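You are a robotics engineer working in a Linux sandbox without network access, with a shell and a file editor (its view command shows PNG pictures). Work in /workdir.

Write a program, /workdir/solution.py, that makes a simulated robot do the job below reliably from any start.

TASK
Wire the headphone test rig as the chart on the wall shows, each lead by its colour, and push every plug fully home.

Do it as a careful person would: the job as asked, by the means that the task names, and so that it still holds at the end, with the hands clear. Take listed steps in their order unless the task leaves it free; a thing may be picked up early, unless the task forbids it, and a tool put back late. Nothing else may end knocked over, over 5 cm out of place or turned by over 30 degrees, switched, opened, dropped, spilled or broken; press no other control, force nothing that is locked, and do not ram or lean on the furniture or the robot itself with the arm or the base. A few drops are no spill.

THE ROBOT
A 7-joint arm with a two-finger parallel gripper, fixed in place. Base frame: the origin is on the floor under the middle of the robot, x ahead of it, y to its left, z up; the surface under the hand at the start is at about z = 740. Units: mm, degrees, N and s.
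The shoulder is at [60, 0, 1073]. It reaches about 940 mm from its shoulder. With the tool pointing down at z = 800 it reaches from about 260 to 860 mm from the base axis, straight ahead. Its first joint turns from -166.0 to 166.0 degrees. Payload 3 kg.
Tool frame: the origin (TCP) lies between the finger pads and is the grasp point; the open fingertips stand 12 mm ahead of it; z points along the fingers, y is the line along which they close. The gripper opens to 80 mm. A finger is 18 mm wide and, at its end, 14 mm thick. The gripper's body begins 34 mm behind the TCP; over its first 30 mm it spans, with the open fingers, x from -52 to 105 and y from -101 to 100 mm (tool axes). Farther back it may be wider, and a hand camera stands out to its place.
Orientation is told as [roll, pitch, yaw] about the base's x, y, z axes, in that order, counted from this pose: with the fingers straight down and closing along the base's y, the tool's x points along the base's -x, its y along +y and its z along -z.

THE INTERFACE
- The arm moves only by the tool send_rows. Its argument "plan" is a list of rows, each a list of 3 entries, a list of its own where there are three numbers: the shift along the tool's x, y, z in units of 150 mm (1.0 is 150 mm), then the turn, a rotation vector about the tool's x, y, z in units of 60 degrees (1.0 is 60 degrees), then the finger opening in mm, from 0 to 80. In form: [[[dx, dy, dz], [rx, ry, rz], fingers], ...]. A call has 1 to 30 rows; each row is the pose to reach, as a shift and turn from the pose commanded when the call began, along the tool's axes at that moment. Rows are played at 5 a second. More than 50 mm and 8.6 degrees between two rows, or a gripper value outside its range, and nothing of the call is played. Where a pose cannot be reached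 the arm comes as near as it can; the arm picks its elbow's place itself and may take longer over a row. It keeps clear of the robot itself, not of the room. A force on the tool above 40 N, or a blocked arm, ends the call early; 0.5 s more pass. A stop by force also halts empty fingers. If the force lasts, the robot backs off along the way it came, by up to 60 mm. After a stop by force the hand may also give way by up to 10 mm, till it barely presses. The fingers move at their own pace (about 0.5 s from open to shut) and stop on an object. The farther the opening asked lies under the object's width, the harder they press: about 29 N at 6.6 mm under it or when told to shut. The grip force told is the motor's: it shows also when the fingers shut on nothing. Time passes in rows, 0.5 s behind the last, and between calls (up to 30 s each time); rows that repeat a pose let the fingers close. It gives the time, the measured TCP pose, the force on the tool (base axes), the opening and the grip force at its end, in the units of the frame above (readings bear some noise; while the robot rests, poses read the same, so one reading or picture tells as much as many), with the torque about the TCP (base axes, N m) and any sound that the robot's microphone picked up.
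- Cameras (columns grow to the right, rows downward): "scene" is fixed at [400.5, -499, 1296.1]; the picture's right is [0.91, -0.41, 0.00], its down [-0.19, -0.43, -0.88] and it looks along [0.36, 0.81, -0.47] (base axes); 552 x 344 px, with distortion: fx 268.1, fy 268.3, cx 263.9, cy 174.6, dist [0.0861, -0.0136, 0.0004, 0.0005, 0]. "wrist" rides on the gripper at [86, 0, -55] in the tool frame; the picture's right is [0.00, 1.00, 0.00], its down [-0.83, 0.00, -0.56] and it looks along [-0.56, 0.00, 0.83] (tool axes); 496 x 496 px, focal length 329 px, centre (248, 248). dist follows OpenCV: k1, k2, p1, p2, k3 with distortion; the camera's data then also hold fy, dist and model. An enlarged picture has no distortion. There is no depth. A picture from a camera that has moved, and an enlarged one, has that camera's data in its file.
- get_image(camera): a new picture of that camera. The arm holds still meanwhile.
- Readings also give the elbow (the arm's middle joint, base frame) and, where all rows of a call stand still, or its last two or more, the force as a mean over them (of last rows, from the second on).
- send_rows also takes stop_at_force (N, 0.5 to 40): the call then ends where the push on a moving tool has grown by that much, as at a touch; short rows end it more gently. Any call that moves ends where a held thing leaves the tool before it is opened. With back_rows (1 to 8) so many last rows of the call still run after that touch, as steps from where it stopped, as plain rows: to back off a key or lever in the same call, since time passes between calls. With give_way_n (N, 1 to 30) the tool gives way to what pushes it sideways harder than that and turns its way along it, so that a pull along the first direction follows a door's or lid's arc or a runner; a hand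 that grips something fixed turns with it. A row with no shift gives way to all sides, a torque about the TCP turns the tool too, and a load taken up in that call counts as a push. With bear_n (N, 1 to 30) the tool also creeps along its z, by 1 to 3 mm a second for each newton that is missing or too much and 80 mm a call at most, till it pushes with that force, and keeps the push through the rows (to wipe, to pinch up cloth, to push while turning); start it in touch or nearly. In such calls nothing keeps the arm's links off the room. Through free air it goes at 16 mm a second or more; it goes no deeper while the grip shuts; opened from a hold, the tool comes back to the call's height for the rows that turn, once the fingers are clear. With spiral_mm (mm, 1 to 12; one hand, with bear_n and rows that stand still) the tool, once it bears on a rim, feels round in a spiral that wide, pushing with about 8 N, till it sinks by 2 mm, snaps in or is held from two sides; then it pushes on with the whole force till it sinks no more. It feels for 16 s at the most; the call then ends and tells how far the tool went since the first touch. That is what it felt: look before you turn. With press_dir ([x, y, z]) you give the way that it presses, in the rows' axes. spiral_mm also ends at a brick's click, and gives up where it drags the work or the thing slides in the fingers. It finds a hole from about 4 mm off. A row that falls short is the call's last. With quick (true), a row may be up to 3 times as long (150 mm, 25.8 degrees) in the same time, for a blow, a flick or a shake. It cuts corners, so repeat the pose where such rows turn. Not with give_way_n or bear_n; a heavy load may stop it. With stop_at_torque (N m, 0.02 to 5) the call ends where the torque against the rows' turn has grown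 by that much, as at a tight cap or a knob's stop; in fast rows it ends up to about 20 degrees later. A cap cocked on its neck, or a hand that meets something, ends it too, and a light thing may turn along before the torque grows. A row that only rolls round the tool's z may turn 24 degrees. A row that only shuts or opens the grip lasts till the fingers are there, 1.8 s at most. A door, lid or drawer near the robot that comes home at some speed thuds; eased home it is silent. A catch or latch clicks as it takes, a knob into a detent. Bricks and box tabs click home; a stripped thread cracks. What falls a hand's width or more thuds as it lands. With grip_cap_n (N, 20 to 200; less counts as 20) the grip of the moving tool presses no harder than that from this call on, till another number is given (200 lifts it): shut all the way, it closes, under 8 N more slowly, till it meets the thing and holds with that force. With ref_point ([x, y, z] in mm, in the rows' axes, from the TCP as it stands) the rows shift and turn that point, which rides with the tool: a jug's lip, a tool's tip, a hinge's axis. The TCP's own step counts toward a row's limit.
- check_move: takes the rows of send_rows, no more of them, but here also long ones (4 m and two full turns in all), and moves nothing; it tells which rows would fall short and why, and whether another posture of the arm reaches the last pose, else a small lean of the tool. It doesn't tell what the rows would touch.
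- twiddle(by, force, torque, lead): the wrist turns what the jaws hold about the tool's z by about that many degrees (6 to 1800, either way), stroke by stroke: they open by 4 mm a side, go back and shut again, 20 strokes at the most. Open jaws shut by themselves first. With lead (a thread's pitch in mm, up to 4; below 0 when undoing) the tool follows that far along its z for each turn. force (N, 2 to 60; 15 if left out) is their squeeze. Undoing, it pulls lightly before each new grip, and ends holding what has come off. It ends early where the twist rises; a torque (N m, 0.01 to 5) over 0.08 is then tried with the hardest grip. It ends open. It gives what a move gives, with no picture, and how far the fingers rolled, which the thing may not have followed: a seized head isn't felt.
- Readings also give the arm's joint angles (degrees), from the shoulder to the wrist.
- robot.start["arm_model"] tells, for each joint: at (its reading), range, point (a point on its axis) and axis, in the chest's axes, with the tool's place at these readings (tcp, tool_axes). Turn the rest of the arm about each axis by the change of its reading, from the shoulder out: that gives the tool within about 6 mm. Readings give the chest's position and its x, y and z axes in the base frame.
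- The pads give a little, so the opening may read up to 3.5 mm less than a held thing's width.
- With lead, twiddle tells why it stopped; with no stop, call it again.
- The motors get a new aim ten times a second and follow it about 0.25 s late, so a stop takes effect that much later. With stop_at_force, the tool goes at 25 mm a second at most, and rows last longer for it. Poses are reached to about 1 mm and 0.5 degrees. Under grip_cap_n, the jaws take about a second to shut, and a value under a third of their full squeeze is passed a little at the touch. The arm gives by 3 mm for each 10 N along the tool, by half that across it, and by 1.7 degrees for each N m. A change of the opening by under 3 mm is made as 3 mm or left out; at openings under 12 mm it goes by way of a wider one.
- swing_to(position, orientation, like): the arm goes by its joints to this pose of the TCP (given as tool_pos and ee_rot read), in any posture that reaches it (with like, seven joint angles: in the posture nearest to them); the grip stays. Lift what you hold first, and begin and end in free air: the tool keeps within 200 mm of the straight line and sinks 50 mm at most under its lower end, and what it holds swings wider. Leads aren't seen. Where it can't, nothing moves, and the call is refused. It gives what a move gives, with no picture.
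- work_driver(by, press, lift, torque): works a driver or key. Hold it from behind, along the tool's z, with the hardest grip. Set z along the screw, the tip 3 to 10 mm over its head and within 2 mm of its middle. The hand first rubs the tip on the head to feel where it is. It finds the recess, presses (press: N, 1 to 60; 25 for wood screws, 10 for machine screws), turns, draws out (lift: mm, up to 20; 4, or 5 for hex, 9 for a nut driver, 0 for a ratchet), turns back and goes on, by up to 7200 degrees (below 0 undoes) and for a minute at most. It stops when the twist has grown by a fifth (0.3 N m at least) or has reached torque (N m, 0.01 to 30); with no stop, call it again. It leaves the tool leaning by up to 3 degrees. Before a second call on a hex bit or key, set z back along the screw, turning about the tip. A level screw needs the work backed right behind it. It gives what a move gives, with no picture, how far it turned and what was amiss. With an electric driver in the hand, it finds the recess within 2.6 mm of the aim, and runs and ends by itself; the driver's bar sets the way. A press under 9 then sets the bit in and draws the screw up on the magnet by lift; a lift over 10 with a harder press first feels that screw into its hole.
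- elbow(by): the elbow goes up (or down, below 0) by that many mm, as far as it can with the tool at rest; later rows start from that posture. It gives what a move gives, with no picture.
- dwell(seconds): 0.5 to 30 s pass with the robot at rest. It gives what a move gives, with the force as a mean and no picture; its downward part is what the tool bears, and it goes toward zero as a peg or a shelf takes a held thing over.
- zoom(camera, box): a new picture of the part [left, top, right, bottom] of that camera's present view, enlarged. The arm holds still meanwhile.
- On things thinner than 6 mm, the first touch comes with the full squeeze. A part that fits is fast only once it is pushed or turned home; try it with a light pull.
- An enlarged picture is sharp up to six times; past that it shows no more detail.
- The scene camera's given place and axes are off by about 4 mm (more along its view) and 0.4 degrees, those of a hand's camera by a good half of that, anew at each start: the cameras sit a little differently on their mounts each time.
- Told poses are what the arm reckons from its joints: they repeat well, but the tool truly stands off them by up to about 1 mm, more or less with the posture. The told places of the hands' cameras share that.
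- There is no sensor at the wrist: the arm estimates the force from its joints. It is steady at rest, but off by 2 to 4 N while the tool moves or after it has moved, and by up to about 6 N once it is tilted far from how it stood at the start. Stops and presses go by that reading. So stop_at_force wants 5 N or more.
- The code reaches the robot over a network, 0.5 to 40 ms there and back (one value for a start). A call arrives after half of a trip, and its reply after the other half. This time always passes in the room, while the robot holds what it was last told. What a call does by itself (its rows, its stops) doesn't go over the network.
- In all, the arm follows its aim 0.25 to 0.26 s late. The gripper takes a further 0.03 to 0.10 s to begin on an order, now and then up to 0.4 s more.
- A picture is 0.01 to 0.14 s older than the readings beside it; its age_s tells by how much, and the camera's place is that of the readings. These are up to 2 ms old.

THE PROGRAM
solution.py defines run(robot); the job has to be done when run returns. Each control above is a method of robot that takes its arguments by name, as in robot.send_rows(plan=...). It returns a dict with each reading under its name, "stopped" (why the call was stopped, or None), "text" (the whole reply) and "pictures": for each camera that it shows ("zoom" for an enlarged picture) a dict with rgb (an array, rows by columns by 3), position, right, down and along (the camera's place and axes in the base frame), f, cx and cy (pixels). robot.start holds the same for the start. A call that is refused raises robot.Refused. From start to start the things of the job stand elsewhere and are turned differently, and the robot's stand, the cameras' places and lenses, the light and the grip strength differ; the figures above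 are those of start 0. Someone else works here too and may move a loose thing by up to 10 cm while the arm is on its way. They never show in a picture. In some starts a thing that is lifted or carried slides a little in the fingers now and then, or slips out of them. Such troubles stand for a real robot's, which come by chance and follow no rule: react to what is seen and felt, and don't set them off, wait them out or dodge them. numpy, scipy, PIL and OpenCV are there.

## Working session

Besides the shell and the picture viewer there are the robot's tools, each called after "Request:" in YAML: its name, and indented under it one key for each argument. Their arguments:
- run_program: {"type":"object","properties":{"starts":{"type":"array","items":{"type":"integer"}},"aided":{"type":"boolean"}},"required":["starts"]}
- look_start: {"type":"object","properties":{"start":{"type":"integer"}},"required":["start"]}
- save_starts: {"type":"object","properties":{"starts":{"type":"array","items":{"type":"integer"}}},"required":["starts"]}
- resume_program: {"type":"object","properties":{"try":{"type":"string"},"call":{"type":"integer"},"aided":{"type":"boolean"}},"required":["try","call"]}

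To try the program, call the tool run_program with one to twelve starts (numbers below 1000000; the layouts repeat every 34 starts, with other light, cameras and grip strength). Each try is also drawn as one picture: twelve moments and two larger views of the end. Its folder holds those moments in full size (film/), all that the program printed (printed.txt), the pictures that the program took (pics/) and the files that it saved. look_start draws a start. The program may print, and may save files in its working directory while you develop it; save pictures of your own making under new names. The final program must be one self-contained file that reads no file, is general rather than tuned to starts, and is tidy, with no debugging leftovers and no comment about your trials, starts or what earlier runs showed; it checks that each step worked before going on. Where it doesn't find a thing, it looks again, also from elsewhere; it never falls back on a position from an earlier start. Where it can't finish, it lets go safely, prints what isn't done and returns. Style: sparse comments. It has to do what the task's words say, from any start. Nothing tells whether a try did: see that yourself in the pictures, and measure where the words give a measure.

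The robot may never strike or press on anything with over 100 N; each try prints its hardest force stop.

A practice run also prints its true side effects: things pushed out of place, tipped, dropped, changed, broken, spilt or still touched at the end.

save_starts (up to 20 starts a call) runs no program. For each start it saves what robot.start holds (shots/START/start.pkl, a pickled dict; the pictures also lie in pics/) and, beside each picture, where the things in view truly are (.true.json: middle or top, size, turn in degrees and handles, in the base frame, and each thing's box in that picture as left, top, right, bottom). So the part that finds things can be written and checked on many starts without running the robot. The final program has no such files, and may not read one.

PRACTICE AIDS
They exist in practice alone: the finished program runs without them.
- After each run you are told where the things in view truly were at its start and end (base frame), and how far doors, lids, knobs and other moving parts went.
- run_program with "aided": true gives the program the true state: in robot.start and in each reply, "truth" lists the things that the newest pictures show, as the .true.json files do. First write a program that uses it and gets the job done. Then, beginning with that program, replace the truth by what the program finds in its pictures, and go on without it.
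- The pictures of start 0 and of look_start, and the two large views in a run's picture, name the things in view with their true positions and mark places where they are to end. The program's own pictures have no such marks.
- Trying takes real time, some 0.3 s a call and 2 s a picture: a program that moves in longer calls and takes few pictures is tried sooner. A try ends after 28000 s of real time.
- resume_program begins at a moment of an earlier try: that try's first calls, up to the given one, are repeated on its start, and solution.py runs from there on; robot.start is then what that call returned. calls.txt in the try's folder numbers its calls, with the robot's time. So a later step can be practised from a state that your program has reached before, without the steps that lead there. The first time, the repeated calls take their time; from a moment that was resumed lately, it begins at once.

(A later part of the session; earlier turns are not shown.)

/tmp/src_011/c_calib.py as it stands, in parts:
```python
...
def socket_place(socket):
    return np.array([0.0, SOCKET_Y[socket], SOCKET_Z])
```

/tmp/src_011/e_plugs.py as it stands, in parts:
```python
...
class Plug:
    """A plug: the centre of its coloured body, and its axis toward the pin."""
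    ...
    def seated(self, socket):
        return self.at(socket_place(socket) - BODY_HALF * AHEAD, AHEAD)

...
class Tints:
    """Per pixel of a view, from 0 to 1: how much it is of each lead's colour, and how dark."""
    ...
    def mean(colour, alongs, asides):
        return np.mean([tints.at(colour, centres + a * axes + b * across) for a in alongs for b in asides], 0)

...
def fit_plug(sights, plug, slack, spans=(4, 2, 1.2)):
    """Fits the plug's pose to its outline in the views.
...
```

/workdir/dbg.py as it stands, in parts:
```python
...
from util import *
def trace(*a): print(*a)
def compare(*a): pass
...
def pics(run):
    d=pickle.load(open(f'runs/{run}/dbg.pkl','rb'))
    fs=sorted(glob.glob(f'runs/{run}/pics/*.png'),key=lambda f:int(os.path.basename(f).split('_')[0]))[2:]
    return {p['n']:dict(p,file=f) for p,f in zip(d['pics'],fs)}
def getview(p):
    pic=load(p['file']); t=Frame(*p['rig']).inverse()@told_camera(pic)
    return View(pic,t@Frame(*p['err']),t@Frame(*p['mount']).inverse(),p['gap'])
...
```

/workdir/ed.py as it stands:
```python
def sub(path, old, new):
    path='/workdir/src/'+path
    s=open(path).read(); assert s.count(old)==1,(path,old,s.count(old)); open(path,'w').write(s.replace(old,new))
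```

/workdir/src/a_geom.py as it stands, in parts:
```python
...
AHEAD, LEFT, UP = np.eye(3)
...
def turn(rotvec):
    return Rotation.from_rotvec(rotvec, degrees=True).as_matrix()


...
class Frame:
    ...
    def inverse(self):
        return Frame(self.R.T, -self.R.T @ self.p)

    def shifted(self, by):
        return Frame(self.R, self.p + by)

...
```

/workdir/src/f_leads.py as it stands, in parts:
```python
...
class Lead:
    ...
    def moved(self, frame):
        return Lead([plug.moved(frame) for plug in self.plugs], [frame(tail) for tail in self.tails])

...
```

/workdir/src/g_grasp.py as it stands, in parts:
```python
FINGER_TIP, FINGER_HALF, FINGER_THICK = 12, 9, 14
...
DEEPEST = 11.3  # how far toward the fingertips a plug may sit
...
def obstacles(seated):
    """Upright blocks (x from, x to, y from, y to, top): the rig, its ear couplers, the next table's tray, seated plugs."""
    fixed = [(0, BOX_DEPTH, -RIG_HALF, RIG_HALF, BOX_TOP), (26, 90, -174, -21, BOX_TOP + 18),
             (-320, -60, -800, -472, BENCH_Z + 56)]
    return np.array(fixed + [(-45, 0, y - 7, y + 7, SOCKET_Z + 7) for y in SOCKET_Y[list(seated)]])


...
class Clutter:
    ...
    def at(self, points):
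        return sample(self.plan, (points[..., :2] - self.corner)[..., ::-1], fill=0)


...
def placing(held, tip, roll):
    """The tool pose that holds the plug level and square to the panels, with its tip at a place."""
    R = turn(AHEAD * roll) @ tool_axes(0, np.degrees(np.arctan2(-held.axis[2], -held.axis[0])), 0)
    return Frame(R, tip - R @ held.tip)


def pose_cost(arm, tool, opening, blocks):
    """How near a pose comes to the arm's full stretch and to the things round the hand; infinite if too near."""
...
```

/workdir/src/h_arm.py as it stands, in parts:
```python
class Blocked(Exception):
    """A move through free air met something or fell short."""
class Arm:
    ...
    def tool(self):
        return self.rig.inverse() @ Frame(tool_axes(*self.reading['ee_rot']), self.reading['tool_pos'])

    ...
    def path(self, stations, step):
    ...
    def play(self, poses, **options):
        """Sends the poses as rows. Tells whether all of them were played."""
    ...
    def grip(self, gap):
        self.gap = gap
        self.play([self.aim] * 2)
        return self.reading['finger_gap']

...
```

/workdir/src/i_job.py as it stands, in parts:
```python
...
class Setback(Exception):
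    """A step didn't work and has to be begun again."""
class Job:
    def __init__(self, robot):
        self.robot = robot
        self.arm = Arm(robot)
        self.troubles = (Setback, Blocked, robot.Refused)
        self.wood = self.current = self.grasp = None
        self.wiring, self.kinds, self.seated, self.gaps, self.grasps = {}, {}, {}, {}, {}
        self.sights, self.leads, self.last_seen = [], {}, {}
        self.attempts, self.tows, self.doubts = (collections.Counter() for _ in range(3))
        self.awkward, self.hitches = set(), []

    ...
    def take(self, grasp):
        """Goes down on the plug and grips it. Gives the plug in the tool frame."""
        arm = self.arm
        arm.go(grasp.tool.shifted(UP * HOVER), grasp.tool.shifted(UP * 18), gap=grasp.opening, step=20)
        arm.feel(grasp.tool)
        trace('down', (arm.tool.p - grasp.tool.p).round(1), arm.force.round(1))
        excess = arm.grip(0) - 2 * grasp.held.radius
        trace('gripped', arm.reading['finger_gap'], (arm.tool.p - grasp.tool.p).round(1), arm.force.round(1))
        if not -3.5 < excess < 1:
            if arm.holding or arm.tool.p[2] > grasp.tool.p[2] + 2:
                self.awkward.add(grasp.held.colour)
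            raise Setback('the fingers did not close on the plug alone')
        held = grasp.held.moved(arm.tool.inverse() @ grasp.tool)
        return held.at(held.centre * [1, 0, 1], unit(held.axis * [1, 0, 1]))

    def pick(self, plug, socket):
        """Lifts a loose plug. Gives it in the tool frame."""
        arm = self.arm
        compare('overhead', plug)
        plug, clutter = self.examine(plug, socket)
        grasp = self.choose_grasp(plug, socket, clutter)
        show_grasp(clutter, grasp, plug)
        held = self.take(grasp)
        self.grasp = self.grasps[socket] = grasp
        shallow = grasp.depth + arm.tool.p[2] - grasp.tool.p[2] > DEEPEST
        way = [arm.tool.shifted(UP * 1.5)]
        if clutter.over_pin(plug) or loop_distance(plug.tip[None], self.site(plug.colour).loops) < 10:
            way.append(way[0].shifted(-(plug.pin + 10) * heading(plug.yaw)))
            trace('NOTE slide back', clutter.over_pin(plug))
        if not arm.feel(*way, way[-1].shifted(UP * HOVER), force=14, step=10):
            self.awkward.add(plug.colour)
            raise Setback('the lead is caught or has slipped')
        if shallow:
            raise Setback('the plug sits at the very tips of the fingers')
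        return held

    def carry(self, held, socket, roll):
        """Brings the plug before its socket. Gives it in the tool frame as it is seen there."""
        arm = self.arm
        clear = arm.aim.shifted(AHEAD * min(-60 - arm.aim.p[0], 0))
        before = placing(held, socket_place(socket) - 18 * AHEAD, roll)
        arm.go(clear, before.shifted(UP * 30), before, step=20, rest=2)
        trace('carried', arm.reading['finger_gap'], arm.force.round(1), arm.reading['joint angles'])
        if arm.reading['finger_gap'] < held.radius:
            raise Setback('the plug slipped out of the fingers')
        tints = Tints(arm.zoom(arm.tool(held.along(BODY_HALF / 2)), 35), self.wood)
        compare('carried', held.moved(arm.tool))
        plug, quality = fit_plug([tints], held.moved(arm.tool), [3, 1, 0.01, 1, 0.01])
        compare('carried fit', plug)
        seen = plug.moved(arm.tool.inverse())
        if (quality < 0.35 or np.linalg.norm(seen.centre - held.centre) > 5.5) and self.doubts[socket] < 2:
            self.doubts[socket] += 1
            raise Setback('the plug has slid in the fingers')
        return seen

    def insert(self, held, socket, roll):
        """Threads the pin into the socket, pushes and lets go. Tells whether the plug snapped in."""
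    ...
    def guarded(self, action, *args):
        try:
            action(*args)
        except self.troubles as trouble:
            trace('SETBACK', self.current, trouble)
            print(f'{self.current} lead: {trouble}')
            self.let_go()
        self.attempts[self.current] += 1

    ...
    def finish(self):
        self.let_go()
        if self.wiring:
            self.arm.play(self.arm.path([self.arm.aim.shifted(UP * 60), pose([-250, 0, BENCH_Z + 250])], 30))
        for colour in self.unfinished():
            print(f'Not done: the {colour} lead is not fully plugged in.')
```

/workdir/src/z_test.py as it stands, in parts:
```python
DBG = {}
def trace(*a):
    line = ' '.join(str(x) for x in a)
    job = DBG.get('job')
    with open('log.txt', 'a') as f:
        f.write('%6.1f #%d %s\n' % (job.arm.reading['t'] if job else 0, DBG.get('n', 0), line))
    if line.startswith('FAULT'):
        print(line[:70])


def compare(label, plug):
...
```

View /workdir/view/m.png

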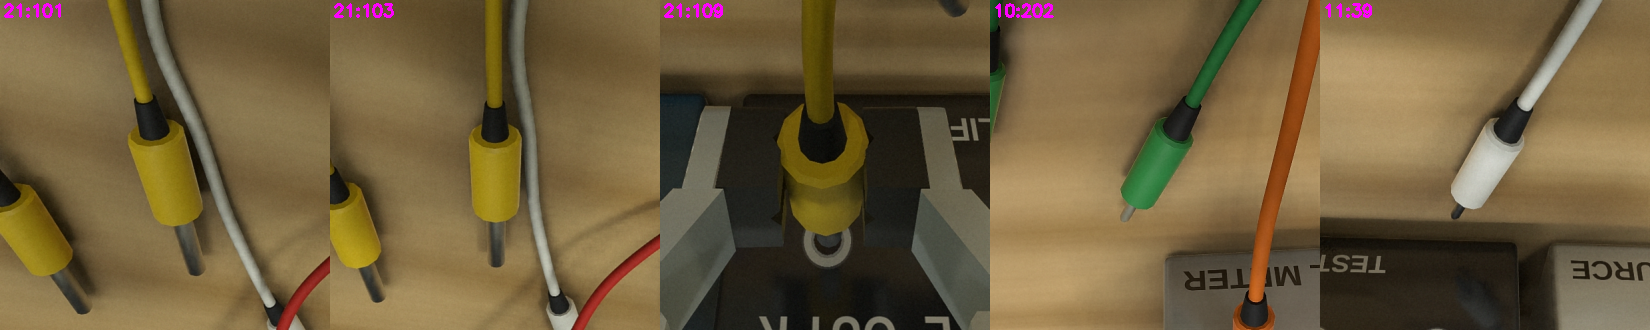

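```bash
cd /workdir && cat > t_inhand.py <<'E'
from dbg import *
import re
def trace(*a): pass
rows=[]
for run in [os.path.basename(r) for r in sorted(glob.glob('runs/014_start*'))]:
    P=pics(run); colour=None
    for l in open(f'runs/{run}/log.txt'):
        if ' == ' in l: colour=l.split()[3]
        m=re.match(r'\s*\S+ #(\d+) carried \[(.*?)\] yaw (\S+) tilt (\S+) \| err \[(.*?)\] yaw \S+ \| true z \S+ tilt (\S+)',l)
        if not m: continue
        n=int(m[1]); c=np.array(m[2].split(),float); t=np.radians(float(m[4])); e=np.array(m[5].split(),float); tt=np.radians(float(m[6]))
        plug=Plug(colour,colour in('blue','yellow'),c,[np.cos(t),0,np.sin(t)]); true=plug.at(c-e,[np.cos(tt),0,np.sin(tt)])
        T=Tints(getview(P[n]),P[n]['wood'])
        r=[(plug.tip-true.tip)[[0,2]]]
        for sl in ([3,1,.01,1,.01],[2,1,.7,1,.01],[2,1,1.5,1,.01],[2,1,1,1,2],[1,1,.5,1,1]):
            r.append((fit_plug([T],plug,sl)[0].tip-true.tip)[[0,2]])
        rows.append(r)
rows=np.array(rows); print(len(rows)); print('mean',rows.mean(0).round(2).tolist()); print('std',rows.std(0).round(2).tolist()); print('max',np.abs(rows).max(0).round(1).tolist())
E
python3 t_inhand.py
```

```text
  fit white [ 0.2 -0.   0.  -0.1  0.  -0.1] [0.6]
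  fit white [-0.4  0.   0.4 -0.   0.  -0.1] [0.59]
  fit white [-0.9 -0.   0.7 -0.   0.  -0.2] [0.59]
  fit white [ 0.9 -0.   0.1 -0.1  1.4 -0.2] [0.61]
  fit white [ 0.4 -0.   0.2 -0.1  0.9 -0.2] [0.59]
  fit white [-1.7 -0.1 -0.  -0.2  0.  -0.2] [0.71]
  fit white [-1.  -0.  -0.3 -0.1  0.  -0.2] [0.71]
  fit white [-0.5 -0.  -0.4 -0.1  0.  -0.2] [0.7]
  fit white [ 0.5 -0.  -0.1 -0.1  1.7 -0.2] [0.74]
  fit white [-0.  -0.1 -0.  -0.2  1.4 -0.2] [0.74]
  fit orange [-0.2  0.4  0.   0.1  0.  -0.2] [0.89]
  fit orange [-0.5  0.4  0.2  0.1  0.  -0.2] [0.89]
  fit orange [-0.7  0.4  0.3  0.1  0.  -0.3] [0.89]
  fit orange [ 0.3  0.4 -0.1 -0.   0.6 -0.3] [0.88]
  fit orange [ 0.1  0.4 -0.  -0.   0.4 -0.3] [0.88]
  fit orange [ 1.5  0.1  0.  -0.3  0.  -0.3] [0.91]
  fit orange [ 0.5  0.1  0.5 -0.2  0.  -0.4] [0.94]
  fit orange [-0.3  0.1  0.8 -0.1  0.  -0.4] [0.94]
  fit orange [ 1.8  0.1  0.3 -0.   1.1 -0.5] [0.91]
  fit orange [ 1.   0.1  0.5 -0.   0.8 -0.5] [0.91]
  fit yellow [ 0.2  0.2  0.  -0.2 -0.   0.5] [0.93]
  fit yellow [ 0.   0.2  0.1 -0.2 -0.   0.5] [0.9]
  fit yellow [-0.1  0.1  0.1 -0.2 -0.   0.5] [0.9]
  fit yellow [-1.6  0.1  0.5 -0.3 -0.9  0.5] [0.9]
  fit yellow [-0.4  0.1  0.1 -0.2 -0.6  0.5] [0.93]
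  fit yellow [ 0.1 -0.   0.   0.2  0.   0.4] [0.91]
  fit yellow [-0.8 -0.   0.4  0.2  0.   0.3] [0.91]
  fit yellow [-1.3 -0.1  0.7  0.2  0.   0.3] [0.91]
  fit yellow [-0.6 -0.1  0.5  0.2  0.3  0.2] [0.91]
  fit yellow [-0.1 -0.1  0.2  0.2  0.3  0.3] [0.91]
  fit red [-0.7 -0.1  0.  -0.2  0.  -0.1] [0.94]
  fit red [-1.2 -0.1  0.3 -0.2  0.  -0.1] [0.94]
  fit red [-1.5 -0.1  0.5 -0.3  0.  -0.2] [0.94]
  fit red [ 0.  -0.1 -0.2 -0.3  0.9 -0.1] [0.94]
  fit red [-0.2 -0.1 -0.1 -0.3  0.7 -0.1] [0.94]
  fit red [ 1.1 -0.2  0.  -0.7  0.  -0.3] [0.71]
  fit red [ 0.4 -0.2  0.4 -0.8  0.  -0.3] [0.72]
  fit red [-0.7 -0.2  1.1 -0.6  0.  -0.4] [0.74]
  fit red [ 2.  -0.1  0.6 -0.2  2.7 -0.4] [0.9]
  fit red [ 1.3 -0.2  0.7 -0.1  2.  -0.3] [0.91]
  fit green [-1.4  0.1 -0.  -0.  -0.  -0.1] [0.97]
  fit green [-0.6  0.1 -0.4 -0.  -0.  -0.1] [0.97]
  fit green [-0.2  0.2 -0.5 -0.  -0.  -0. ] [0.97]
  fit green [-0.5  0.2 -0.4 -0.  -0.1 -0. ] [0.97]
  fit green [-0.6  0.1 -0.4 -0.  -0.  -0.1] [0.97]
  fit green [ 0.5 -0.   0.  -0.6  0.   0.1] [1.]
  fit green [ 0.2 -0.   0.2 -0.6  0.   0.1] [1.]
  fit green [ 0.  -0.   0.3 -0.6 -0.   0. ] [1.]
  fit green [ 0.1 -0.   0.2 -0.6  0.   0. ] [1.]
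  fit green [ 0.2 -0.   0.1 -0.6  0.   0.1] [1.]
  fit blue [-0.5  0.5  0.  -0.  -0.   0.7] [0.9]
  fit blue [-1.1  0.6  0.3  0.  -0.   0.6] [0.9]
  fit blue [-1.5  0.6  0.5  0.1 -0.   0.6] [0.85]
  fit blue [-2.1  0.5  0.6 -0.1 -0.5  0.6] [0.9]
  fit blue [-0.7  0.5  0.1 -0.1 -0.3  0.7] [0.9]
  fit blue [ 4.   0.6  0.   0.1 -0.   0.5] [0.87]
  fit blue [ 2.7  0.6  0.7  0.1 -0.   0.4] [0.76]
  fit blue [ 2.   0.6  1.1  0.1 -0.   0.3] [0.74]
  fit blue [ 0.8  0.6  1.4  0.2 -1.1  0.4] [0.74]
  fit blue [ 1.5  0.6  1.   0.3 -0.9  0.5] [0.74]
  fit white [ 0.9  0.3  0.  -0.1  0.  -0. ] [0.5]
  fit white [-2.2  0.1  0.6 -0.5  0.   0.1] [0.57]
  fit white [-3.1  0.1  1.2 -0.5  0.  -0. ] [0.59]
  fit white [-0.3  0.3  0.2  0.   2.5 -0.1] [0.65]
  fit white [-0.4  0.3  0.1  0.1  2.1 -0. ] [0.62]
  fit white [ 1.4  0.2 -0.  -0.3  0.  -0.2] [0.53]
  fit white [ 1.2  0.2  0.1 -0.3  0.  -0.2] [0.53]
  fit white [-0.4  0.2  0.7 -0.2  0.  -0.2] [0.53]
  fit white [-0.4  0.2  0.  -0.3  2.8 -0.1] [0.65]
  fit white [-0.6  0.2  0.  -0.3  2.4 -0.1] [0.65]
  fit red [ 0.   0.3  0.  -0.8  0.   0. ] [0.9]
  fit red [-0.2  0.3  0.2 -0.8  0.   0. ] [0.9]
  fit red [-0.4  0.3  0.3 -0.8  0.   0. ] [0.9]
  fit red [-0.1  0.3  0.1 -0.8  0.2  0. ] [0.9]
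  fit red [ 0.   0.3  0.1 -0.8  0.2  0. ] [0.9]
  fit red [ 1.   0.1  0.  -0.6  0.   0.2] [0.85]
  fit red [-0.3  0.1  0.9 -0.6  0.   0. ] [0.85]
  fit red [-1.2  0.   1.5 -0.6  0.  -0.1] [0.88]
  fit red [ 0.7  0.1  0.5 -0.6  1.  -0. ] [0.88]
  fit red [ 0.8  0.   0.5 -0.6  0.9 -0. ] [0.88]
  fit blue [ 0.5  0.3  0.  -0.4  0.   0.8] [0.95]
  fit blue [-0.5  0.3  0.7 -0.4  0.   0.6] [0.96]
  fit blue [-1.2  0.3  1.1 -0.3 -0.   0.5] [0.88]
  fit blue [-1.1  0.3  1.  -0.3 -0.1  0.6] [0.96]
  fit blue [-0.1  0.3  0.4 -0.4  0.1  0.7] [0.96]
  fit blue [-0.8  0.3  0.  -0.6 -0.   0.8] [0.88]
  fit blue [-1.6  0.3  0.4 -0.7 -0.   0.7] [0.9]
  fit blue [-2.2  0.2  0.7 -0.7 -0.   0.6] [0.9]
  fit blue [-2.2  0.3  0.6 -0.7 -0.2  0.7] [0.9]
  fit blue [-0.8  0.3  0.1 -0.6  0.1  0.7] [0.89]
  fit yellow [ 1.8  0.1  0.  -0.1  0.   0.5] [0.91]
  fit yellow [-0.2  0.1  1.  -0.1  0.   0.3] [0.91]
  fit yellow [-1.4  0.1  1.6 -0.1  0.   0.2] [0.88]
  fit yellow [ 0.3  0.2  1.  -0.2  0.7  0.2] [0.88]
  fit yellow [ 0.8  0.1  0.8 -0.2  0.7  0.3] [0.88]
  fit yellow [-0.2  0.2  0.  -0.5  0.   0.3] [0.85]
  fit yellow [-1.   0.2  0.4 -0.4  0.   0.2] [0.85]
  fit yellow [-1.5  0.2  0.6 -0.4  0.   0.1] [0.85]
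  fit yellow [-0.3  0.1  0.3 -0.3  0.7  0.1] [0.82]
  fit yellow [-0.1  0.2  0.1 -0.4  0.5  0.1] [0.82]
  fit green [-1.1  0.2 -0.  -0.3 -0.   0. ] [1.]
  fit green [-0.6  0.2 -0.3 -0.3 -0.   0.1] [1.]
  fit green [-0.4  0.2 -0.4 -0.3 -0.   0.1] [1.]
  fit green [-0.7  0.2 -0.2 -0.3 -0.1  0.1] [1.]
  fit green [-0.6  0.2 -0.3 -0.3 -0.1  0.1] [1.]
  fit green [-0.2  0.1 -0.  -0.2 -0.  -0.1] [0.94]
  fit green [ 0.5  0.2 -0.5 -0.2 -0.   0. ] [0.91]
  fit green [ 0.9  0.2 -0.8 -0.3 -0.   0.1] [0.94]
  fit green [-0.4  0.2 -0.1 -0.3 -0.7  0.1] [0.94]
  fit green [-0.3  0.2 -0.2 -0.3 -0.6  0. ] [0.94]
  fit white [ 0.1 -0.2  0.   0.3  0.   0.2] [0.44]
  fit white [-1.1 -0.1  0.8  0.5  0.   0.1] [0.53]
  fit white [-2.4 -0.1  1.5  0.7  0.   0. ] [0.53]
  fit white [ 1.1  0.2  0.3 -0.2  2.4 -0.2] [0.68]
  fit white [ 0.6  0.2  0.4 -0.2  1.9 -0.1] [0.7]
  fit white [ 1.7  0.1  0.   0.3  0.  -0.2] [0.41]
  fit white [ 1.2  0.1  0.1  0.2  0.  -0.2] [0.42]
  fit white [ 0.9  0.1  0.3  0.2  0.  -0.2] [0.42]
  fit white [-1.5  0.2 -0.  -0.2  5.3 -0.1] [0.59]
  fit white [ 0.6  0.2  0.2 -0.3  0.4 -0.2] [0.41]
  fit orange [-0.1 -0.2  0.  -0.2  0.   0. ] [0.85]
  fit orange [-0.4 -0.2  0.1 -0.2  0.   0. ] [0.85]
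  fit orange [-0.5 -0.2  0.1 -0.2  0.   0. ] [0.85]
  fit orange [-0.1 -0.2  0.1 -0.2  0.2  0. ] [0.85]
  fit orange [-0.  -0.2  0.  -0.2  0.2  0. ] [0.85]
  fit orange [ 2.3  0.1  0.  -0.3  0.  -0.1] [0.77]
  fit orange [ 1.3  0.1  0.5 -0.3  0.  -0.2] [0.78]
  fit orange [ 0.6  0.   0.8 -0.3  0.  -0.2] [0.78]
  fit orange [ 1.5  0.   0.5 -0.3  0.4 -0.2] [0.76]
  fit orange [ 1.   0.   0.6 -0.3  0.2 -0.2] [0.78]
  fit yellow [ 1.6  0.3  0.  -0.1  0.   0.5] [0.79]
  fit yellow [ 0.3  0.2  0.6 -0.1 -0.   0.4] [0.75]
  fit yellow [-0.5  0.2  0.9 -0.  -0.   0.3] [0.75]
  fit yellow [-0.6  0.3  0.9 -0.1 -0.3  0.4] [0.75]
  fit yellow [ 0.2  0.3  0.5 -0.1 -0.2  0.4] [0.76]
  fit yellow [ 4.9 -0.1  0.  -0.   0.   0.3] [0.85]
  fit yellow [ 2.4 -0.1  1.   0.1  0.   0.1] [0.88]
  fit yellow [ 1.4 -0.1  1.5  0.1 -0.  -0. ] [0.88]
  fit yellow [ 1.7 -0.1  1.3  0.1 -0.1  0. ] [0.88]
  fit yellow [ 1.7 -0.1  1.2  0.1 -0.2  0.1] [0.88]
  fit green [-0.   0.1 -0.  -0.1 -0.   0.1] [0.94]
  fit green [ 0.   0.1 -0.  -0.1 -0.   0.1] [0.94]
  fit green [ 0.   0.1 -0.  -0.1 -0.   0.1] [0.94]
  fit green [-0.2  0.1  0.1 -0.1 -0.1  0.1] [0.94]
  fit green [-0.1  0.1  0.  -0.1 -0.1  0.1] [0.94]
  fit green [-3.8  0.1 -0.  -0.3  0.   0.1] [0.97]
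  fit green [-2.9  0.1 -0.4 -0.3  0.   0.2] [0.97]
  fit green [-2.4  0.1 -0.6 -0.2  0.   0.2] [0.97]
  fit green [-2.   0.1 -0.7 -0.3  0.4  0.2] [0.97]
  fit green [-1.6  0.1 -0.8 -0.3  0.5  0.2] [0.97]
  fit red [-0.9  0.1  0.  -0.3  0.  -0. ] [0.82]
  fit red [-1.2  0.1  0.2 -0.4  0.  -0.1] [0.85]
  fit red [-1.4  0.1  0.3 -0.4  0.  -0.1] [0.85]
  fit red [-0.2  0.1 -0.2 -0.4  0.7 -0.1] [0.85]
  fit red [-0.4  0.1 -0.2 -0.4  0.6 -0.1] [0.85]
  fit red [-1.   0.1  0.  -0.7  0.   0. ] [0.79]
  fit red [-1.7  0.1  0.5 -0.7  0.  -0. ] [0.79]
  fit red [-2.4  0.1  0.9 -0.7  0.  -0. ] [0.79]
  fit red [ 0.5 -0.1 -0.  -0.3  2.3 -0.3] [0.88]
  fit red [ 0.  -0.   0.1 -0.3  1.8 -0.2] [0.87]
  fit blue [-1.  -0.2  0.  -0.4  0.   0.6] [0.97]
  fit blue [-1.5 -0.2  0.3 -0.3 -0.   0.5] [0.85]
  fit blue [-1.8 -0.2  0.5 -0.3 -0.   0.5] [0.79]
  fit blue [-1.7 -0.2  0.4 -0.3 -0.1  0.5] [0.85]
  fit blue [-0.8 -0.2 -0.  -0.4  0.2  0.5] [0.9]
  fit blue [-2.5  0.2  0.  -0.  -0.   0.7] [0.97]
  fit blue [-2.8  0.2  0.1 -0.  -0.   0.6] [0.97]
  fit blue [-2.9  0.2  0.2  0.  -0.   0.6] [0.97]
  fit blue [-3.   0.2  0.2 -0.  -0.1  0.6] [0.97]
  fit blue [-1.5  0.2 -0.3  0.   0.2  0.7] [0.97]
  fit white [-0.9 -0.2  0.  -0.2  0.  -0.1] [0.62]
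  fit white [-1.6 -0.2  0.4 -0.2  0.  -0.2] [0.62]
  fit white [-2.2 -0.2  0.8 -0.1  0.  -0.2] [0.7]
  fit white [ 0.5 -0.2 -0.3  0.2  1.7 -0.3] [0.74]
  fit white [-0.1 -0.2 -0.   0.2  1.4 -0.3] [0.73]
  fit white [ 2.6 -0.4 -0.   0.7 -0.  -0.3] [0.69]
  fit white [ 2.5 -0.4  0.   0.7 -0.  -0.3] [0.69]
  fit white [ 2.5 -0.4  0.   0.7 -0.  -0.3] [0.69]
  fit white [ 1.8 -0.4  0.3  0.9 -0.5 -0.2] [0.68]
  fit white [ 1.4 -0.4  0.5  0.9 -0.6 -0.3] [0.68]
  fit blue [-0.7 -0.6 -0.  -0.4 -0.   0.4] [0.76]
  fit blue [-0.2 -0.6 -0.3 -0.5 -0.   0.4] [0.76]
  fit blue [ 0.2 -0.6 -0.5 -0.5 -0.   0.5] [0.82]
  fit blue [-2.  -0.6  0.3 -0.7 -1.3  0.5] [0.94]
  fit blue [-0.9 -0.6 -0.2 -0.6 -0.8  0.5] [0.97]
  fit blue [-2.6 -0.2  0.  -0.4  0.   0.6] [1.]
  fit blue [-2.8 -0.2  0.1 -0.4  0.   0.6] [1.]
  fit blue [-2.9 -0.2  0.2 -0.4  0.   0.6] [1.]
  fit blue [-2.8 -0.2  0.1 -0.4  0.1  0.6] [1.]
  fit blue [-1.4 -0.2 -0.3 -0.4  0.4  0.7] [0.99]
  fit orange [-3.5 -0.1 -0.  -0.2 -0.  -0.4] [0.85]
  fit orange [-1.2 -0.  -0.7 -0.1  0.  -0.2] [0.82]
  fit orange [-0.4 -0.  -1.  -0.   0.  -0.2] [0.88]
  fit orange [-0.4 -0.  -0.9 -0.1  0.2 -0.2] [0.85]
  fit orange [-0.7 -0.  -0.8 -0.2  0.3 -0.3] [0.82]
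  fit orange [ 3.  -0.1  0.  -0.7  0.  -0.4] [0.85]
  fit orange [ 2.  -0.2  0.3 -0.6  0.  -0.5] [0.85]
  fit orange [ 1.6 -0.2  0.4 -0.6  0.  -0.5] [0.85]
  fit orange [ 2.2 -0.2  0.3 -0.6  0.3 -0.5] [0.87]
  fit orange [ 1.1 -0.2  0.6 -0.6  0.  -0.5] [0.91]
  fit green [-0.6 -0.2 -0.   0.  -0.  -0.1] [1.]
  fit green [ 0.1 -0.2 -0.3  0.  -0.  -0.1] [1.]
  fit green [ 0.5 -0.2 -0.5  0.  -0.  -0. ] [1.]
  fit green [-0.1 -0.2 -0.3  0.1 -0.2 -0. ] [1.]
  fit green [-0.2 -0.2 -0.2  0.  -0.2 -0.1] [1.]
  fit green [-0.8 -0.2 -0.  -0.9 -0.  -0.2] [1.]
  fit green [-0.4 -0.2 -0.2 -0.9  0.  -0.2] [1.]
  fit green [-0.3 -0.2 -0.3 -0.9  0.  -0.1] [1.]
  fit green [-0.  -0.2 -0.4 -0.9  0.2 -0.1] [1.]
  fit green [-0.3 -0.2 -0.2 -0.9  0.1 -0.2] [1.]
  fit yellow [-0.8 -0.2 -0.   0.1 -0.   0.3] [0.72]
  fit yellow [-0.4 -0.2 -0.2  0.2 -0.   0.3] [0.72]
  fit yellow [-0.2 -0.2 -0.3  0.2 -0.   0.4] [0.72]
  fit yellow [-1.8 -0.1  0.2  0.2 -0.9  0.4] [0.85]
  fit yellow [-0.8 -0.1 -0.2  0.3 -0.6  0.5] [0.83]
  fit yellow [ 0.4 -0.4  0.   0.3  0.   0.3] [0.91]
  fit yellow [-0.6 -0.3  0.4  0.4  0.   0.2] [0.91]
  fit yellow [-1.1 -0.3  0.7  0.3  0.   0.1] [0.91]
  fit yellow [ 0.1 -0.3  0.4  0.3  0.7  0.1] [0.94]
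  fit yellow [ 0.2 -0.3  0.3  0.3  0.5  0.1] [0.94]
  fit red [-0.9 -0.4 -0.  -0.4 -0.  -0.1] [0.97]
  fit red [-0.4 -0.4 -0.3 -0.4 -0.  -0.1] [0.97]
  fit red [-0.1 -0.4 -0.4 -0.4  0.  -0.1] [0.97]
  fit red [-0.3 -0.4 -0.3 -0.4 -0.  -0.1] [0.97]
  fit red [-0.4 -0.4 -0.3 -0.4 -0.  -0.1] [0.97]
  fit red [ 0.3 -0.3 -0.   0.1 -0.  -0.4] [0.91]
  fit red [ 1.3 -0.3 -0.3  0.  -0.  -0.3] [0.91]
  fit red [ 1.7 -0.3 -0.4 -0.  -0.  -0.3] [0.91]
  fit red [ 0.7 -0.3 -0.3 -0.2 -0.5 -0.3] [0.91]
  fit red [ 0.2 -0.3 -0.1 -0.2 -0.5 -0.3] [0.91]
  fit red [ 0.  -0.2  0.  -0.6  0.  -0. ] [0.76]
  fit red [-2.5 -0.1  0.7 -0.7  0.  -0. ] [0.88]
  fit red [-3.6 -0.1  1.4 -0.7  0.  -0.1] [0.88]
  fit red [-0.4 -0.2 -0.  -0.5  2.  -0.1] [0.94]
  fit red [-0.5 -0.2 -0.  -0.5  1.7 -0.1] [0.91]
  fit red [ 3.5 -0.3  0.  -0.   0.  -0. ] [0.75]
  fit red [ 2.2 -0.3  0.6  0.   0.  -0.1] [0.75]
  fit red [ 1.5 -0.3  0.9  0.  -0.  -0.2] [0.74]
  fit red [ 1.8 -0.3  0.8  0.   0.  -0.1] [0.74]
  fit red [ 1.5 -0.3  0.8 -0.1 -0.2 -0.1] [0.75]
  fit yellow [ 6.6 -0.3  0.   0.2  0.   1. ] [0.98]
  fit yellow [ 2.4 -0.2  1.9  0.4  0.   0.6] [0.99]
  fit yellow [ 0.5 -0.2  2.7  0.3 -0.   0.4] [0.99]
  fit yellow [ 1.  -0.2  2.4  0.4 -0.2  0.5] [0.99]
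  fit yellow [ 2.1 -0.2  1.9  0.3 -0.2  0.7] [0.96]
  fit yellow [ 2.9 -0.5 -0.   0.5 -0.  -0. ] [0.59]
  fit yellow [ 2.7 -0.5  0.1  0.5 -0.  -0. ] [0.59]
  fit yellow [ 2.6 -0.5  0.1  0.5 -0.  -0. ] [0.59]
  fit yellow [-0.3 -0.2  0.7 -0.  -2.2  0.3] [0.77]
  fit yellow [ 0.6 -0.2  0.4  0.  -1.7  0.2] [0.71]
  fit yellow [-1.9 -0.1  0.   0.2  0.   0.4] [0.88]
  fit yellow [-2.9 -0.1  0.4 -0.   0.   0.4] [0.85]
  fit yellow [-3.3 -0.1  0.5 -0.1  0.   0.3] [0.85]
  fit yellow [-1.3 -0.2  0.2  0.1  1.1  0.2] [0.88]
  fit yellow [-0.6 -0.2 -0.1  0.1  1.1  0.3] [0.88]
  fit green [-1.7 -0.1 -0.  -0.5 -0.   0.1] [0.97]
  fit green [-1.  -0.1 -0.3 -0.5 -0.   0.1] [0.97]
  fit green [-0.6 -0.2 -0.5 -0.5 -0.   0.2] [0.97]
  fit green [-1.3 -0.2 -0.3 -0.5 -0.3  0.2] [1.]
  fit green [-0.9 -0.2 -0.4 -0.5 -0.1  0.2] [0.97]
  fit green [-2.9  0.2  0.  -0.6  0.   0.1] [0.91]
  fit green [-2.8  0.2 -0.1 -0.6  0.   0.1] [0.91]
  fit green [-2.7  0.2 -0.1 -0.6  0.   0.1] [0.91]
  fit green [-1.9  0.2 -0.5 -0.5  0.5  0.1] [0.88]
  fit green [-1.6  0.2 -0.6 -0.5  0.6  0.1] [0.88]
  fit blue [ 0.  -0.2  0.   0.1 -0.   0.5] [0.94]
  fit blue [-0.2 -0.2  0.2  0.1 -0.   0.5] [0.88]
  fit blue [-0.4 -0.2  0.3  0.1 -0.   0.5] [0.79]
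  fit blue [-1.1 -0.2  0.6  0.  -0.5  0.5] [0.82]
  fit blue [-0.3 -0.2  0.1  0.  -0.3  0.5] [0.95]
  fit blue [-1.4 -0.1  0.   0.5 -0.   0.8] [0.88]
  fit blue [-2.3 -0.2  0.5  0.5 -0.   0.8] [0.87]
  fit blue [-3.3 -0.2  1.   0.2  0.   0.7] [0.85]
  fit blue [-2.7 -0.2  0.9  0.2  0.5  0.7] [0.81]
  fit blue [-1.1 -0.2  0.1  0.4  0.3  0.9] [0.82]
  fit white [ 0.  -0.   0.  -0.1  0.  -0. ] [0.64]
  fit white [-0.5 -0.   0.3 -0.1  0.  -0.1] [0.67]
  fit white [-0.9 -0.   0.6 -0.1  0.  -0.2] [0.67]
  fit white [ 0.5 -0.1  0.   0.   1.  -0.2] [0.69]
  fit white [ 0.2 -0.1  0.1 -0.   0.7 -0.2] [0.67]
  fit white [-2.4 -0.1  0.   0.7  0.   0.1] [0.7]
  fit white [-2.8 -0.1  0.2  0.7  0.   0. ] [0.71]
  fit white [-3.  -0.1  0.4  0.7  0.   0. ] [0.71]
  fit white [-1.2 -0.1 -0.4  0.5  1.2 -0. ] [0.68]
  fit white [-1.2 -0.1 -0.4  0.5  1.1 -0. ] [0.68]
  fit yellow [-0.6  0.2  0.  -0.2 -0.   0.3] [0.91]
  fit yellow [-0.5  0.2 -0.  -0.2 -0.   0.3] [0.91]
  fit yellow [-0.5  0.2 -0.  -0.2 -0.   0.3] [0.91]
  fit yellow [-1.4  0.1  0.2 -0.2 -0.6  0.4] [0.91]
  fit yellow [-0.6  0.1 -0.1 -0.2 -0.3  0.4] [0.91]
  fit yellow [1.8 0.  0.  0.1 0.  0.1] [0.85]
  fit yellow [0.8 0.1 0.5 0.2 0.  0. ] [0.88]
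  fit yellow [ 0.2  0.1  0.7  0.1  0.  -0. ] [0.91]
  fit yellow [ 0.9  0.2  0.5  0.1  0.3 -0. ] [0.91]
  fit yellow [0.8 0.1 0.5 0.1 0.1 0. ] [0.91]
  fit white [-1.2 -0.1 -0.  -0.5  0.  -0.1] [0.55]
  fit white [-1.1 -0.1 -0.1 -0.5  0.  -0.1] [0.55]
  fit white [-1.1 -0.1 -0.1 -0.5  0.  -0.1] [0.55]
  fit white [-0.5 -0.1 -0.4 -0.4  0.6 -0.2] [0.55]
  fit white [-0.7 -0.1 -0.3 -0.4  0.4 -0.2] [0.55]
  fit white [-2.  -0.   0.  -0.2  0.  -0.2] [0.62]
  fit white [-2.  -0.  -0.  -0.2  0.  -0.1] [0.62]
  fit white [-1.9 -0.  -0.  -0.2  0.  -0.1] [0.62]
  fit white [-0.8 -0.1 -0.5 -0.3  0.8 -0.2] [0.63]
  fit white [-1.  -0.1 -0.4 -0.3  0.7 -0.2] [0.63]
  fit green [-2.3  0.1 -0.   0.1  0.  -0.3] [1.]
  fit green [-1.5  0.1 -0.4  0.1  0.  -0.2] [1.]
  fit green [-1.   0.1 -0.6  0.1  0.  -0.2] [1.]
  fit green [-0.4  0.1 -0.8  0.2  0.5 -0.2] [1.]
  fit green [-0.8  0.1 -0.6  0.2  0.4 -0.3] [1.]
  fit green [-1.3 -0.2  0.  -0.7  0.   0. ] [0.97]
  fit green [-1.6 -0.2  0.2 -0.7  0.  -0. ] [0.97]
  fit green [-1.9 -0.2  0.4 -0.7  0.  -0. ] [0.97]
  fit green [-0.6 -0.2 -0.2 -0.6  0.7 -0. ] [0.97]
  fit green [-0.6 -0.2 -0.2 -0.6  0.7 -0. ] [0.97]
  fit red [-0.3 -0.1  0.  -0.3  0.  -0.2] [0.94]
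  fit red [-0.3 -0.1  0.  -0.3  0.  -0.2] [0.94]
  fit red [-0.3 -0.1  0.  -0.3  0.  -0.2] [0.94]
  fit red [ 0.5 -0.  -0.3 -0.4  0.6 -0.3] [0.94]
  fit red [ 0.1 -0.  -0.1 -0.4  0.4 -0.3] [0.94]
  fit red [-2.2  0.1 -0.  -0.8  0.  -0.1] [0.97]
  fit red [-1.9  0.1 -0.2 -0.8  0.  -0.1] [0.97]
  fit red [-1.7  0.1 -0.3 -0.8  0.  -0.1] [0.97]
  fit red [-1.   0.1 -0.6 -0.8  0.5 -0.1] [0.97]
  fit red [-1.1  0.1 -0.5 -0.8  0.5 -0.1] [0.97]
  fit blue [-2.6  0.3  0.  -0.1 -0.   0.5] [0.96]
  fit blue [-2.6  0.3  0.  -0.1  0.   0.5] [0.96]
  fit blue [-2.6  0.3  0.  -0.1  0.   0.5] [0.99]
  fit blue [-2.6  0.3  0.  -0.1  0.   0.5] [0.93]
  fit blue [-1.4  0.3 -0.4 -0.1  0.3  0.6] [0.99]
  fit blue [ 0.8 -0.2  0.   0.3  0.   0.3] [0.88]
  fit blue [ 0.2 -0.1  0.4 -0.1  0.   0.3] [0.91]
  fit blue [-0.2 -0.   0.6 -0.1 -0.   0.2] [0.88]
  fit blue [ 0.1 -0.   0.5 -0.1  0.   0.2] [0.88]
  fit blue [ 0.3 -0.1  0.3  0.2 -0.   0.3] [0.91]
  fit white [ 0.2  0.1  0.  -0.1  0.  -0.1] [0.62]
  fit white [-0.2  0.1  0.2 -0.   0.  -0.2] [0.62]
  fit white [-0.5  0.1  0.4 -0.   0.  -0.2] [0.62]
  fit white [ 0.7  0.1 -0.   0.   0.9 -0.2] [0.65]
  fit white [ 0.3  0.1  0.1 -0.   0.6 -0.2] [0.65]
  fit white [ 1.2  0.3 -0.   0.1  0.  -0.6] [0.74]
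  fit white [ 1.4  0.3 -0.1  0.5  0.  -0.6] [0.76]
  fit white [ 1.5  0.3 -0.1  0.5  0.  -0.6] [0.76]
  fit white [ 2.2  0.3  0.3  0.   1.5 -0.6] [0.82]
  fit white [ 1.   0.3  0.5 -0.1  1.1 -0.6] [0.79]
  fit blue [-0.7  0.   0.   0.1 -0.   0.5] [0.88]
  fit blue [-0.7  0.   0.   0.1 -0.   0.5] [0.88]
  fit blue [-0.8  0.   0.   0.1 -0.   0.5] [0.88]
  fit blue [-1.8 -0.   0.4  0.2 -0.7  0.5] [0.94]
  fit blue [-0.8 -0.  -0.1  0.2 -0.3  0.5] [0.97]
  fit blue [ 0.9 -0.1  0.   0.4 -0.   0.9] [0.91]
  fit blue [-1.2 -0.   0.7  0.3 -0.   0.7] [0.95]
  fit blue [-2.  -0.   0.9  0.3 -0.   0.7] [0.95]
  fit blue [-2.5 -0.   0.9  0.3 -0.5  0.7] [0.96]
  fit blue [-0.6 -0.1  0.4  0.4 -0.3  0.8] [0.95]
  fit green [ 0.1  0.2 -0.  -0.1 -0.  -0.2] [0.97]
  fit green [ 0.7  0.2 -0.4 -0.1 -0.  -0.2] [1.]
  fit green [ 1.1  0.2 -0.6 -0.1 -0.  -0.1] [1.]
  fit green [ 0.2  0.2 -0.2 -0.3 -0.5 -0.1] [1.]
  fit green [ 0.   0.2 -0.1 -0.3 -0.5 -0.1] [1.]
  fit green [ 1.5 -0.3  0.  -0.6 -0.   0.3] [0.91]
  fit green [ 0.8 -0.3  0.2 -0.6 -0.   0.2] [0.91]
  fit green [ 0.6 -0.3  0.3 -0.6 -0.   0.2] [0.91]
  fit green [-0.8 -0.4  0.4 -0.4 -0.9  0.4] [0.97]
  fit green [-0.  -0.4  0.2 -0.4 -0.7  0.4] [0.97]
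  fit yellow [-1.1 -0.1  0.  -0.  -0.   0.5] [0.9]
  fit yellow [-1.5 -0.1  0.2 -0.  -0.   0.5] [0.91]
  fit yellow [-1.7 -0.2  0.3 -0.  -0.   0.5] [0.91]
  fit yellow [-2.  -0.1  0.3 -0.  -0.3  0.5] [0.9]
  fit yellow [-0.8 -0.2 -0.1  0.   0.1  0.5] [0.9]
  fit yellow [-1.8 -0.1  0.  -0.5  0.   0.3] [0.7]
  fit yellow [-2.2 -0.1  0.2 -0.5  0.   0.2] [0.7]
  fit yellow [-2.4 -0.1  0.3 -0.5  0.   0.2] [0.7]
  fit yellow [-0.3 -0.4 -0.1 -0.1  1.5 -0.1] [0.79]
  fit yellow [-0.5 -0.3 -0.1 -0.3  1.1  0. ] [0.78]
  fit red [-1.1 -0.1 -0.  -0.3  0.  -0.1] [0.91]
  fit red [-1.  -0.1 -0.1 -0.3  0.  -0.1] [0.91]
  fit red [-0.9 -0.1 -0.1 -0.3  0.  -0.1] [0.91]
  fit red [-0.4 -0.1 -0.3 -0.3  0.3 -0.1] [0.94]
  fit red [-0.5 -0.1 -0.2 -0.3  0.3 -0.1] [0.94]
  fit red [-1.7 -0.   0.   0.1  0.  -0.1] [0.85]
  fit red [-1.6 -0.  -0.1  0.1  0.  -0. ] [0.85]
  fit red [-1.5 -0.  -0.1  0.1  0.  -0. ] [0.85]
  fit red [-0.9 -0.1 -0.3  0.1  0.5 -0.1] [0.85]
  fit red [-0.8 -0.1 -0.3  0.1  0.5 -0.1] [0.85]
  fit orange [-1.3  0.1 -0.   0.3 -0.  -0.2] [0.97]
  fit orange [-0.8  0.1 -0.2  0.3  0.  -0.1] [0.94]
  fit orange [-0.5  0.  -0.4  0.3  0.  -0.1] [0.94]
  fit orange [-0.5  0.  -0.4  0.3  0.1 -0.1] [0.94]
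  fit orange [-0.5  0.  -0.3  0.3  0.1 -0.1] [0.97]
  fit orange [ 3.4  0.1  0.  -0.1 -0.   0.6] [0.86]
  fit orange [-0.1  0.2  0.6 -0.2 -0.   0.4] [0.86]
  fit orange [-0.6  0.3  0.7 -0.2 -0.   0.3] [0.86]
  fit orange [-0.8  0.3  0.6 -0.1 -0.4  0.4] [0.86]
  fit orange [-0.   0.3  0.5 -0.  -0.3  0.4] [0.86]
  fit white [ 0.6 -0.2  0.  -0.1  0.   0. ] [0.67]
  fit white [-0.2 -0.2  0.5 -0.1  0.  -0.1] [0.67]
  fit white [-0.8 -0.2  0.8 -0.1  0.  -0.1] [0.67]
  fit white [ 0.8 -0.2  0.2 -0.   0.8 -0.1] [0.67]
  fit white [ 0.5 -0.2  0.3 -0.1  0.6 -0.1] [0.67]
  fit white [ 0.1 -0.2  0.  -0.9  0.   0.1] [0.65]
  fit white [-1.  -0.2  0.7 -0.8  0.  -0. ] [0.67]
  fit white [-1.9 -0.2  1.3 -0.7  0.  -0.1] [0.67]
  fit white [ 0.7 -0.2  0.2 -0.5  1.5 -0.2] [0.7]
  fit white [ 0.4 -0.2  0.3 -0.6  1.2 -0.1] [0.69]
  fit yellow [ 0.3 -0.3  0.  -0.2 -0.   0.5] [0.87]
  fit yellow [-0.4 -0.3  0.3 -0.2 -0.   0.5] [0.87]
  fit yellow [-0.7 -0.3  0.4 -0.1 -0.   0.4] [0.87]
  fit yellow [-1.4 -0.3  0.6 -0.2 -0.5  0.4] [0.87]
  fit yellow [-0.4 -0.3  0.2 -0.2 -0.3  0.5] [0.87]
  fit yellow [ 3.5 -0.2  0.  -0.6  0.   0.5] [0.85]
  fit yellow [ 1.2 -0.2  1.  -0.5  0.   0.3] [0.88]
  fit yellow [ 0.1 -0.2  1.5 -0.5 -0.   0.2] [0.88]
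  fit yellow [ 0.5 -0.2  1.3 -0.5 -0.   0.2] [0.88]
  fit yellow [ 1.1 -0.2  1.  -0.5 -0.   0.3] [0.85]
  fit green [-3.  -0.2  0.   0.2  0.   0.1] [0.68]
  fit green [ 1.8 -0.2  0.9  0.2  0.  -0. ] [0.82]
  fit green [ 0.9 -0.2  1.2  0.2  0.  -0.1] [0.85]
  fit green [ 0.2 -0.2  0.4 -0.1  3.5 -0. ] [0.94]
  fit green [-0.1 -0.2  0.3 -0.1  3.   0. ] [0.94]
  fit green [ 0.8 -0.   0.  -0.9  0.   0.2] [0.97]
  fit green [-0.3 -0.   0.7 -0.9  0.   0.1] [0.97]
  fit green [-1.1 -0.   1.2 -0.9  0.  -0. ] [0.97]
  fit green [ 0.6 -0.1  0.4 -0.8  0.9  0. ] [1.]
  fit green [ 0.6 -0.   0.4 -0.9  0.7  0. ] [0.97]
  fit red [-0.1 -0.5  0.  -0.1  0.  -0. ] [0.94]
  fit red [-0.5 -0.5  0.2 -0.1  0.  -0.1] [0.94]
  fit red [-0.7 -0.5  0.4 -0.2  0.  -0.1] [0.94]
  fit red [ 0.1 -0.5  0.  -0.2  0.4 -0.1] [0.94]
  fit red [ 0.  -0.5  0.  -0.2  0.3 -0.1] [0.94]
  fit red [ 4.  -0.1  0.  -0.1  0.  -0. ] [0.8]
  fit red [ 2.5 -0.1  0.8 -0.   0.  -0.1] [0.83]
  fit red [ 1.5 -0.1  1.4  0.   0.  -0.2] [0.83]
  fit red [ 2.5 -0.1  1.   0.   0.4 -0.2] [0.83]
  fit red [ 2.1 -0.1  1.  -0.   0.1 -0.2] [0.83]
  fit blue [ 1.8 -0.5  0.  -0.2 -0.   0.9] [0.97]
  fit blue [-0.1 -0.5  0.8 -0.3 -0.   0.7] [0.98]
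  fit blue [-1.  -0.5  1.3 -0.3 -0.   0.6] [0.92]
  fit blue [-1.2 -0.5  1.2 -0.3 -0.4  0.6] [0.98]
  fit blue [ 0.1 -0.5  0.7 -0.2 -0.2  0.7] [0.98]
  fit blue [ 1.7 -0.   0.   0.4  0.   0.8] [0.94]
  fit blue [ 0.5 -0.   0.7  0.3 -0.   0.6] [0.97]
  fit blue [-0.2 -0.   1.1  0.4 -0.   0.5] [0.76]
  fit blue [-0.8 -0.   1.2  0.4 -0.6  0.6] [0.99]
  fit blue [ 0.4  0.   0.7  0.4 -0.3  0.7] [0.96]
89
mean [[0.01, -0.27], [0.07, -0.26], [-0.4, -0.02], [-0.72, 0.15], [-0.31, 0.14], [-0.07, 0.01]]
std [[1.75, 0.59], [1.92, 0.59], [1.48, 0.53], [1.5, 0.63], [1.35, 0.6], [1.41, 0.58]]
max [[5.5, 2.4], [6.6, 2.4], [3.7, 1.7], [4.3, 1.6], [3.6, 1.8], [4.4, 1.4]]
```

```bash
cd /workdir && sed -i 's/^def trace(\*a): print(\*a)/def trace(*a): os.environ.get("V") and print(*a)/' dbg.py && python3 - <<'E'
from ed import sub
sub('i_job.py','''[3, 1, 0.01, 1, 0.01])
        compare('carried fit', plug)
        seen = plug.moved(arm.tool.inverse())
        if (quality < 0.35 or np.linalg.norm(seen.centre - held.centre) > 5.5) and self.doubts[socket] < 2:
            self.doubts[socket] += 1
            raise Setback('the plug has slid in the fingers')
        return seen
''','''[2.5, 1, 1.2, 1, 3])
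        compare('carried fit', plug)
        seen = plug.moved(arm.tool.inverse())
        last = placing(seen, held.seated(socket).tip, roll)
        feasible = np.isfinite(pose_cost(arm, last, 2 * held.radius, obstacles(self.seated)))
        if quality > 0.45 and feasible and np.linalg.norm(seen.tip - held.tip) < 7:
            return seen
        self.doubt(socket, 'the plug has slid in the fingers')
        return held

    def doubt(self, socket, why):
        """Has the plug taken anew, unless that has been tried enough."""
        self.doubts[socket] += 1
        if self.doubts[socket] <= 3:
            raise Setback(why)
''')
sub('i_job.py','''        shallow = grasp.depth + arm.tool.p[2] - grasp.tool.p[2] > DEEPEST
''','''        shallow = arm.tool.p[2] - grasp.tool.p[2] > max(DEEPEST - grasp.depth, 1.5)
''')
sub('i_job.py',"raise Setback('the plug sits at the very tips of the fingers')","self.doubt(socket, 'the plug sits at the very tips of the fingers')")
sub('i_job.py','''        excess = arm.grip(0) - 2 * grasp.held.radius
''','''        if arm.tool.p[2] - grasp.tool.p[2] > FINGER_TIP + 1 - grasp.depth:
            self.awkward.add(grasp.held.colour)
            raise Setback('the fingers do not get down beside the plug')
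        excess = arm.grip(0) - 2 * grasp.held.radius
''')
E
cat src/z_test.py > src/z_fault.py; cat >> src/z_fault.py <<'E'


_carry, _pick = Job.carry, Job.pick


def rng():
    if 'rng' not in DBG:
        DBG['rng'] = np.random.default_rng(int(DBG['job'].robot.start['pictures']['wrist']['rgb'].sum()))
    return DBG['rng']


def faulty_carry(self, held, socket, roll):
    arm, u = self.arm, rng().random()
    if u < 0.3:
        clear = arm.aim.shifted(AHEAD * min(-60 - arm.aim.p[0], 0))
        before = placing(held, socket_place(socket) - 18 * AHEAD, roll)
        path = arm.path([clear, before.shifted(UP * 30), before], 20)
        k = int(rng().integers(1, len(path) + 1))
        arm.play(path[:k])
        trace('FAULT drop', held.colour, socket, k, len(path), arm.tool.p.round())
        arm.grip(24)
        arm.play([arm.aim] * 2)
        arm.grip(0)
        raise Blocked('fault')
    if u < 0.45:
        tilt, shift = rng().uniform(-14, 14), rng().uniform(-1, 1, 3) * [6, 0, 3]
        trace('FAULT slide', held.colour, socket, round(tilt), shift.round(1))
        held = held.at(held.centre + shift, turn(LEFT * tilt) @ held.axis)
    return _carry(self, held, socket, roll)


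Job.carry = faulty_carry
E
sed -i "s/if line.startswith('FAULT'):/if False:/" src/z_fault.py; sed -i "s/^            print(f'{self.current} lead: {trouble}')\n//" src/i_job.py; python3 - <<'E'
import sys; sys.path.insert(0,'/workdir')
from ed import sub
sub('i_job.py',"            print(f'{self.current} lead: {trouble}')\n","            self.reasons[self.current] = trouble\n")
sub('i_job.py',"self.sights, self.leads, self.last_seen = [], {}, {}","self.sights, self.leads, self.last_seen, self.reasons = [], {}, {}, {}")
sub('i_job.py',"""print(f'Not done: the {colour} lead is not fully plugged in.')""","""print(f'Not done: the {colour} lead is not fully plugged in ({self.reasons.get(colour, "it lies badly")}).')""")
E
./build.sh src/z_fault.py
```

```text
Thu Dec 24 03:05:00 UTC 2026
```

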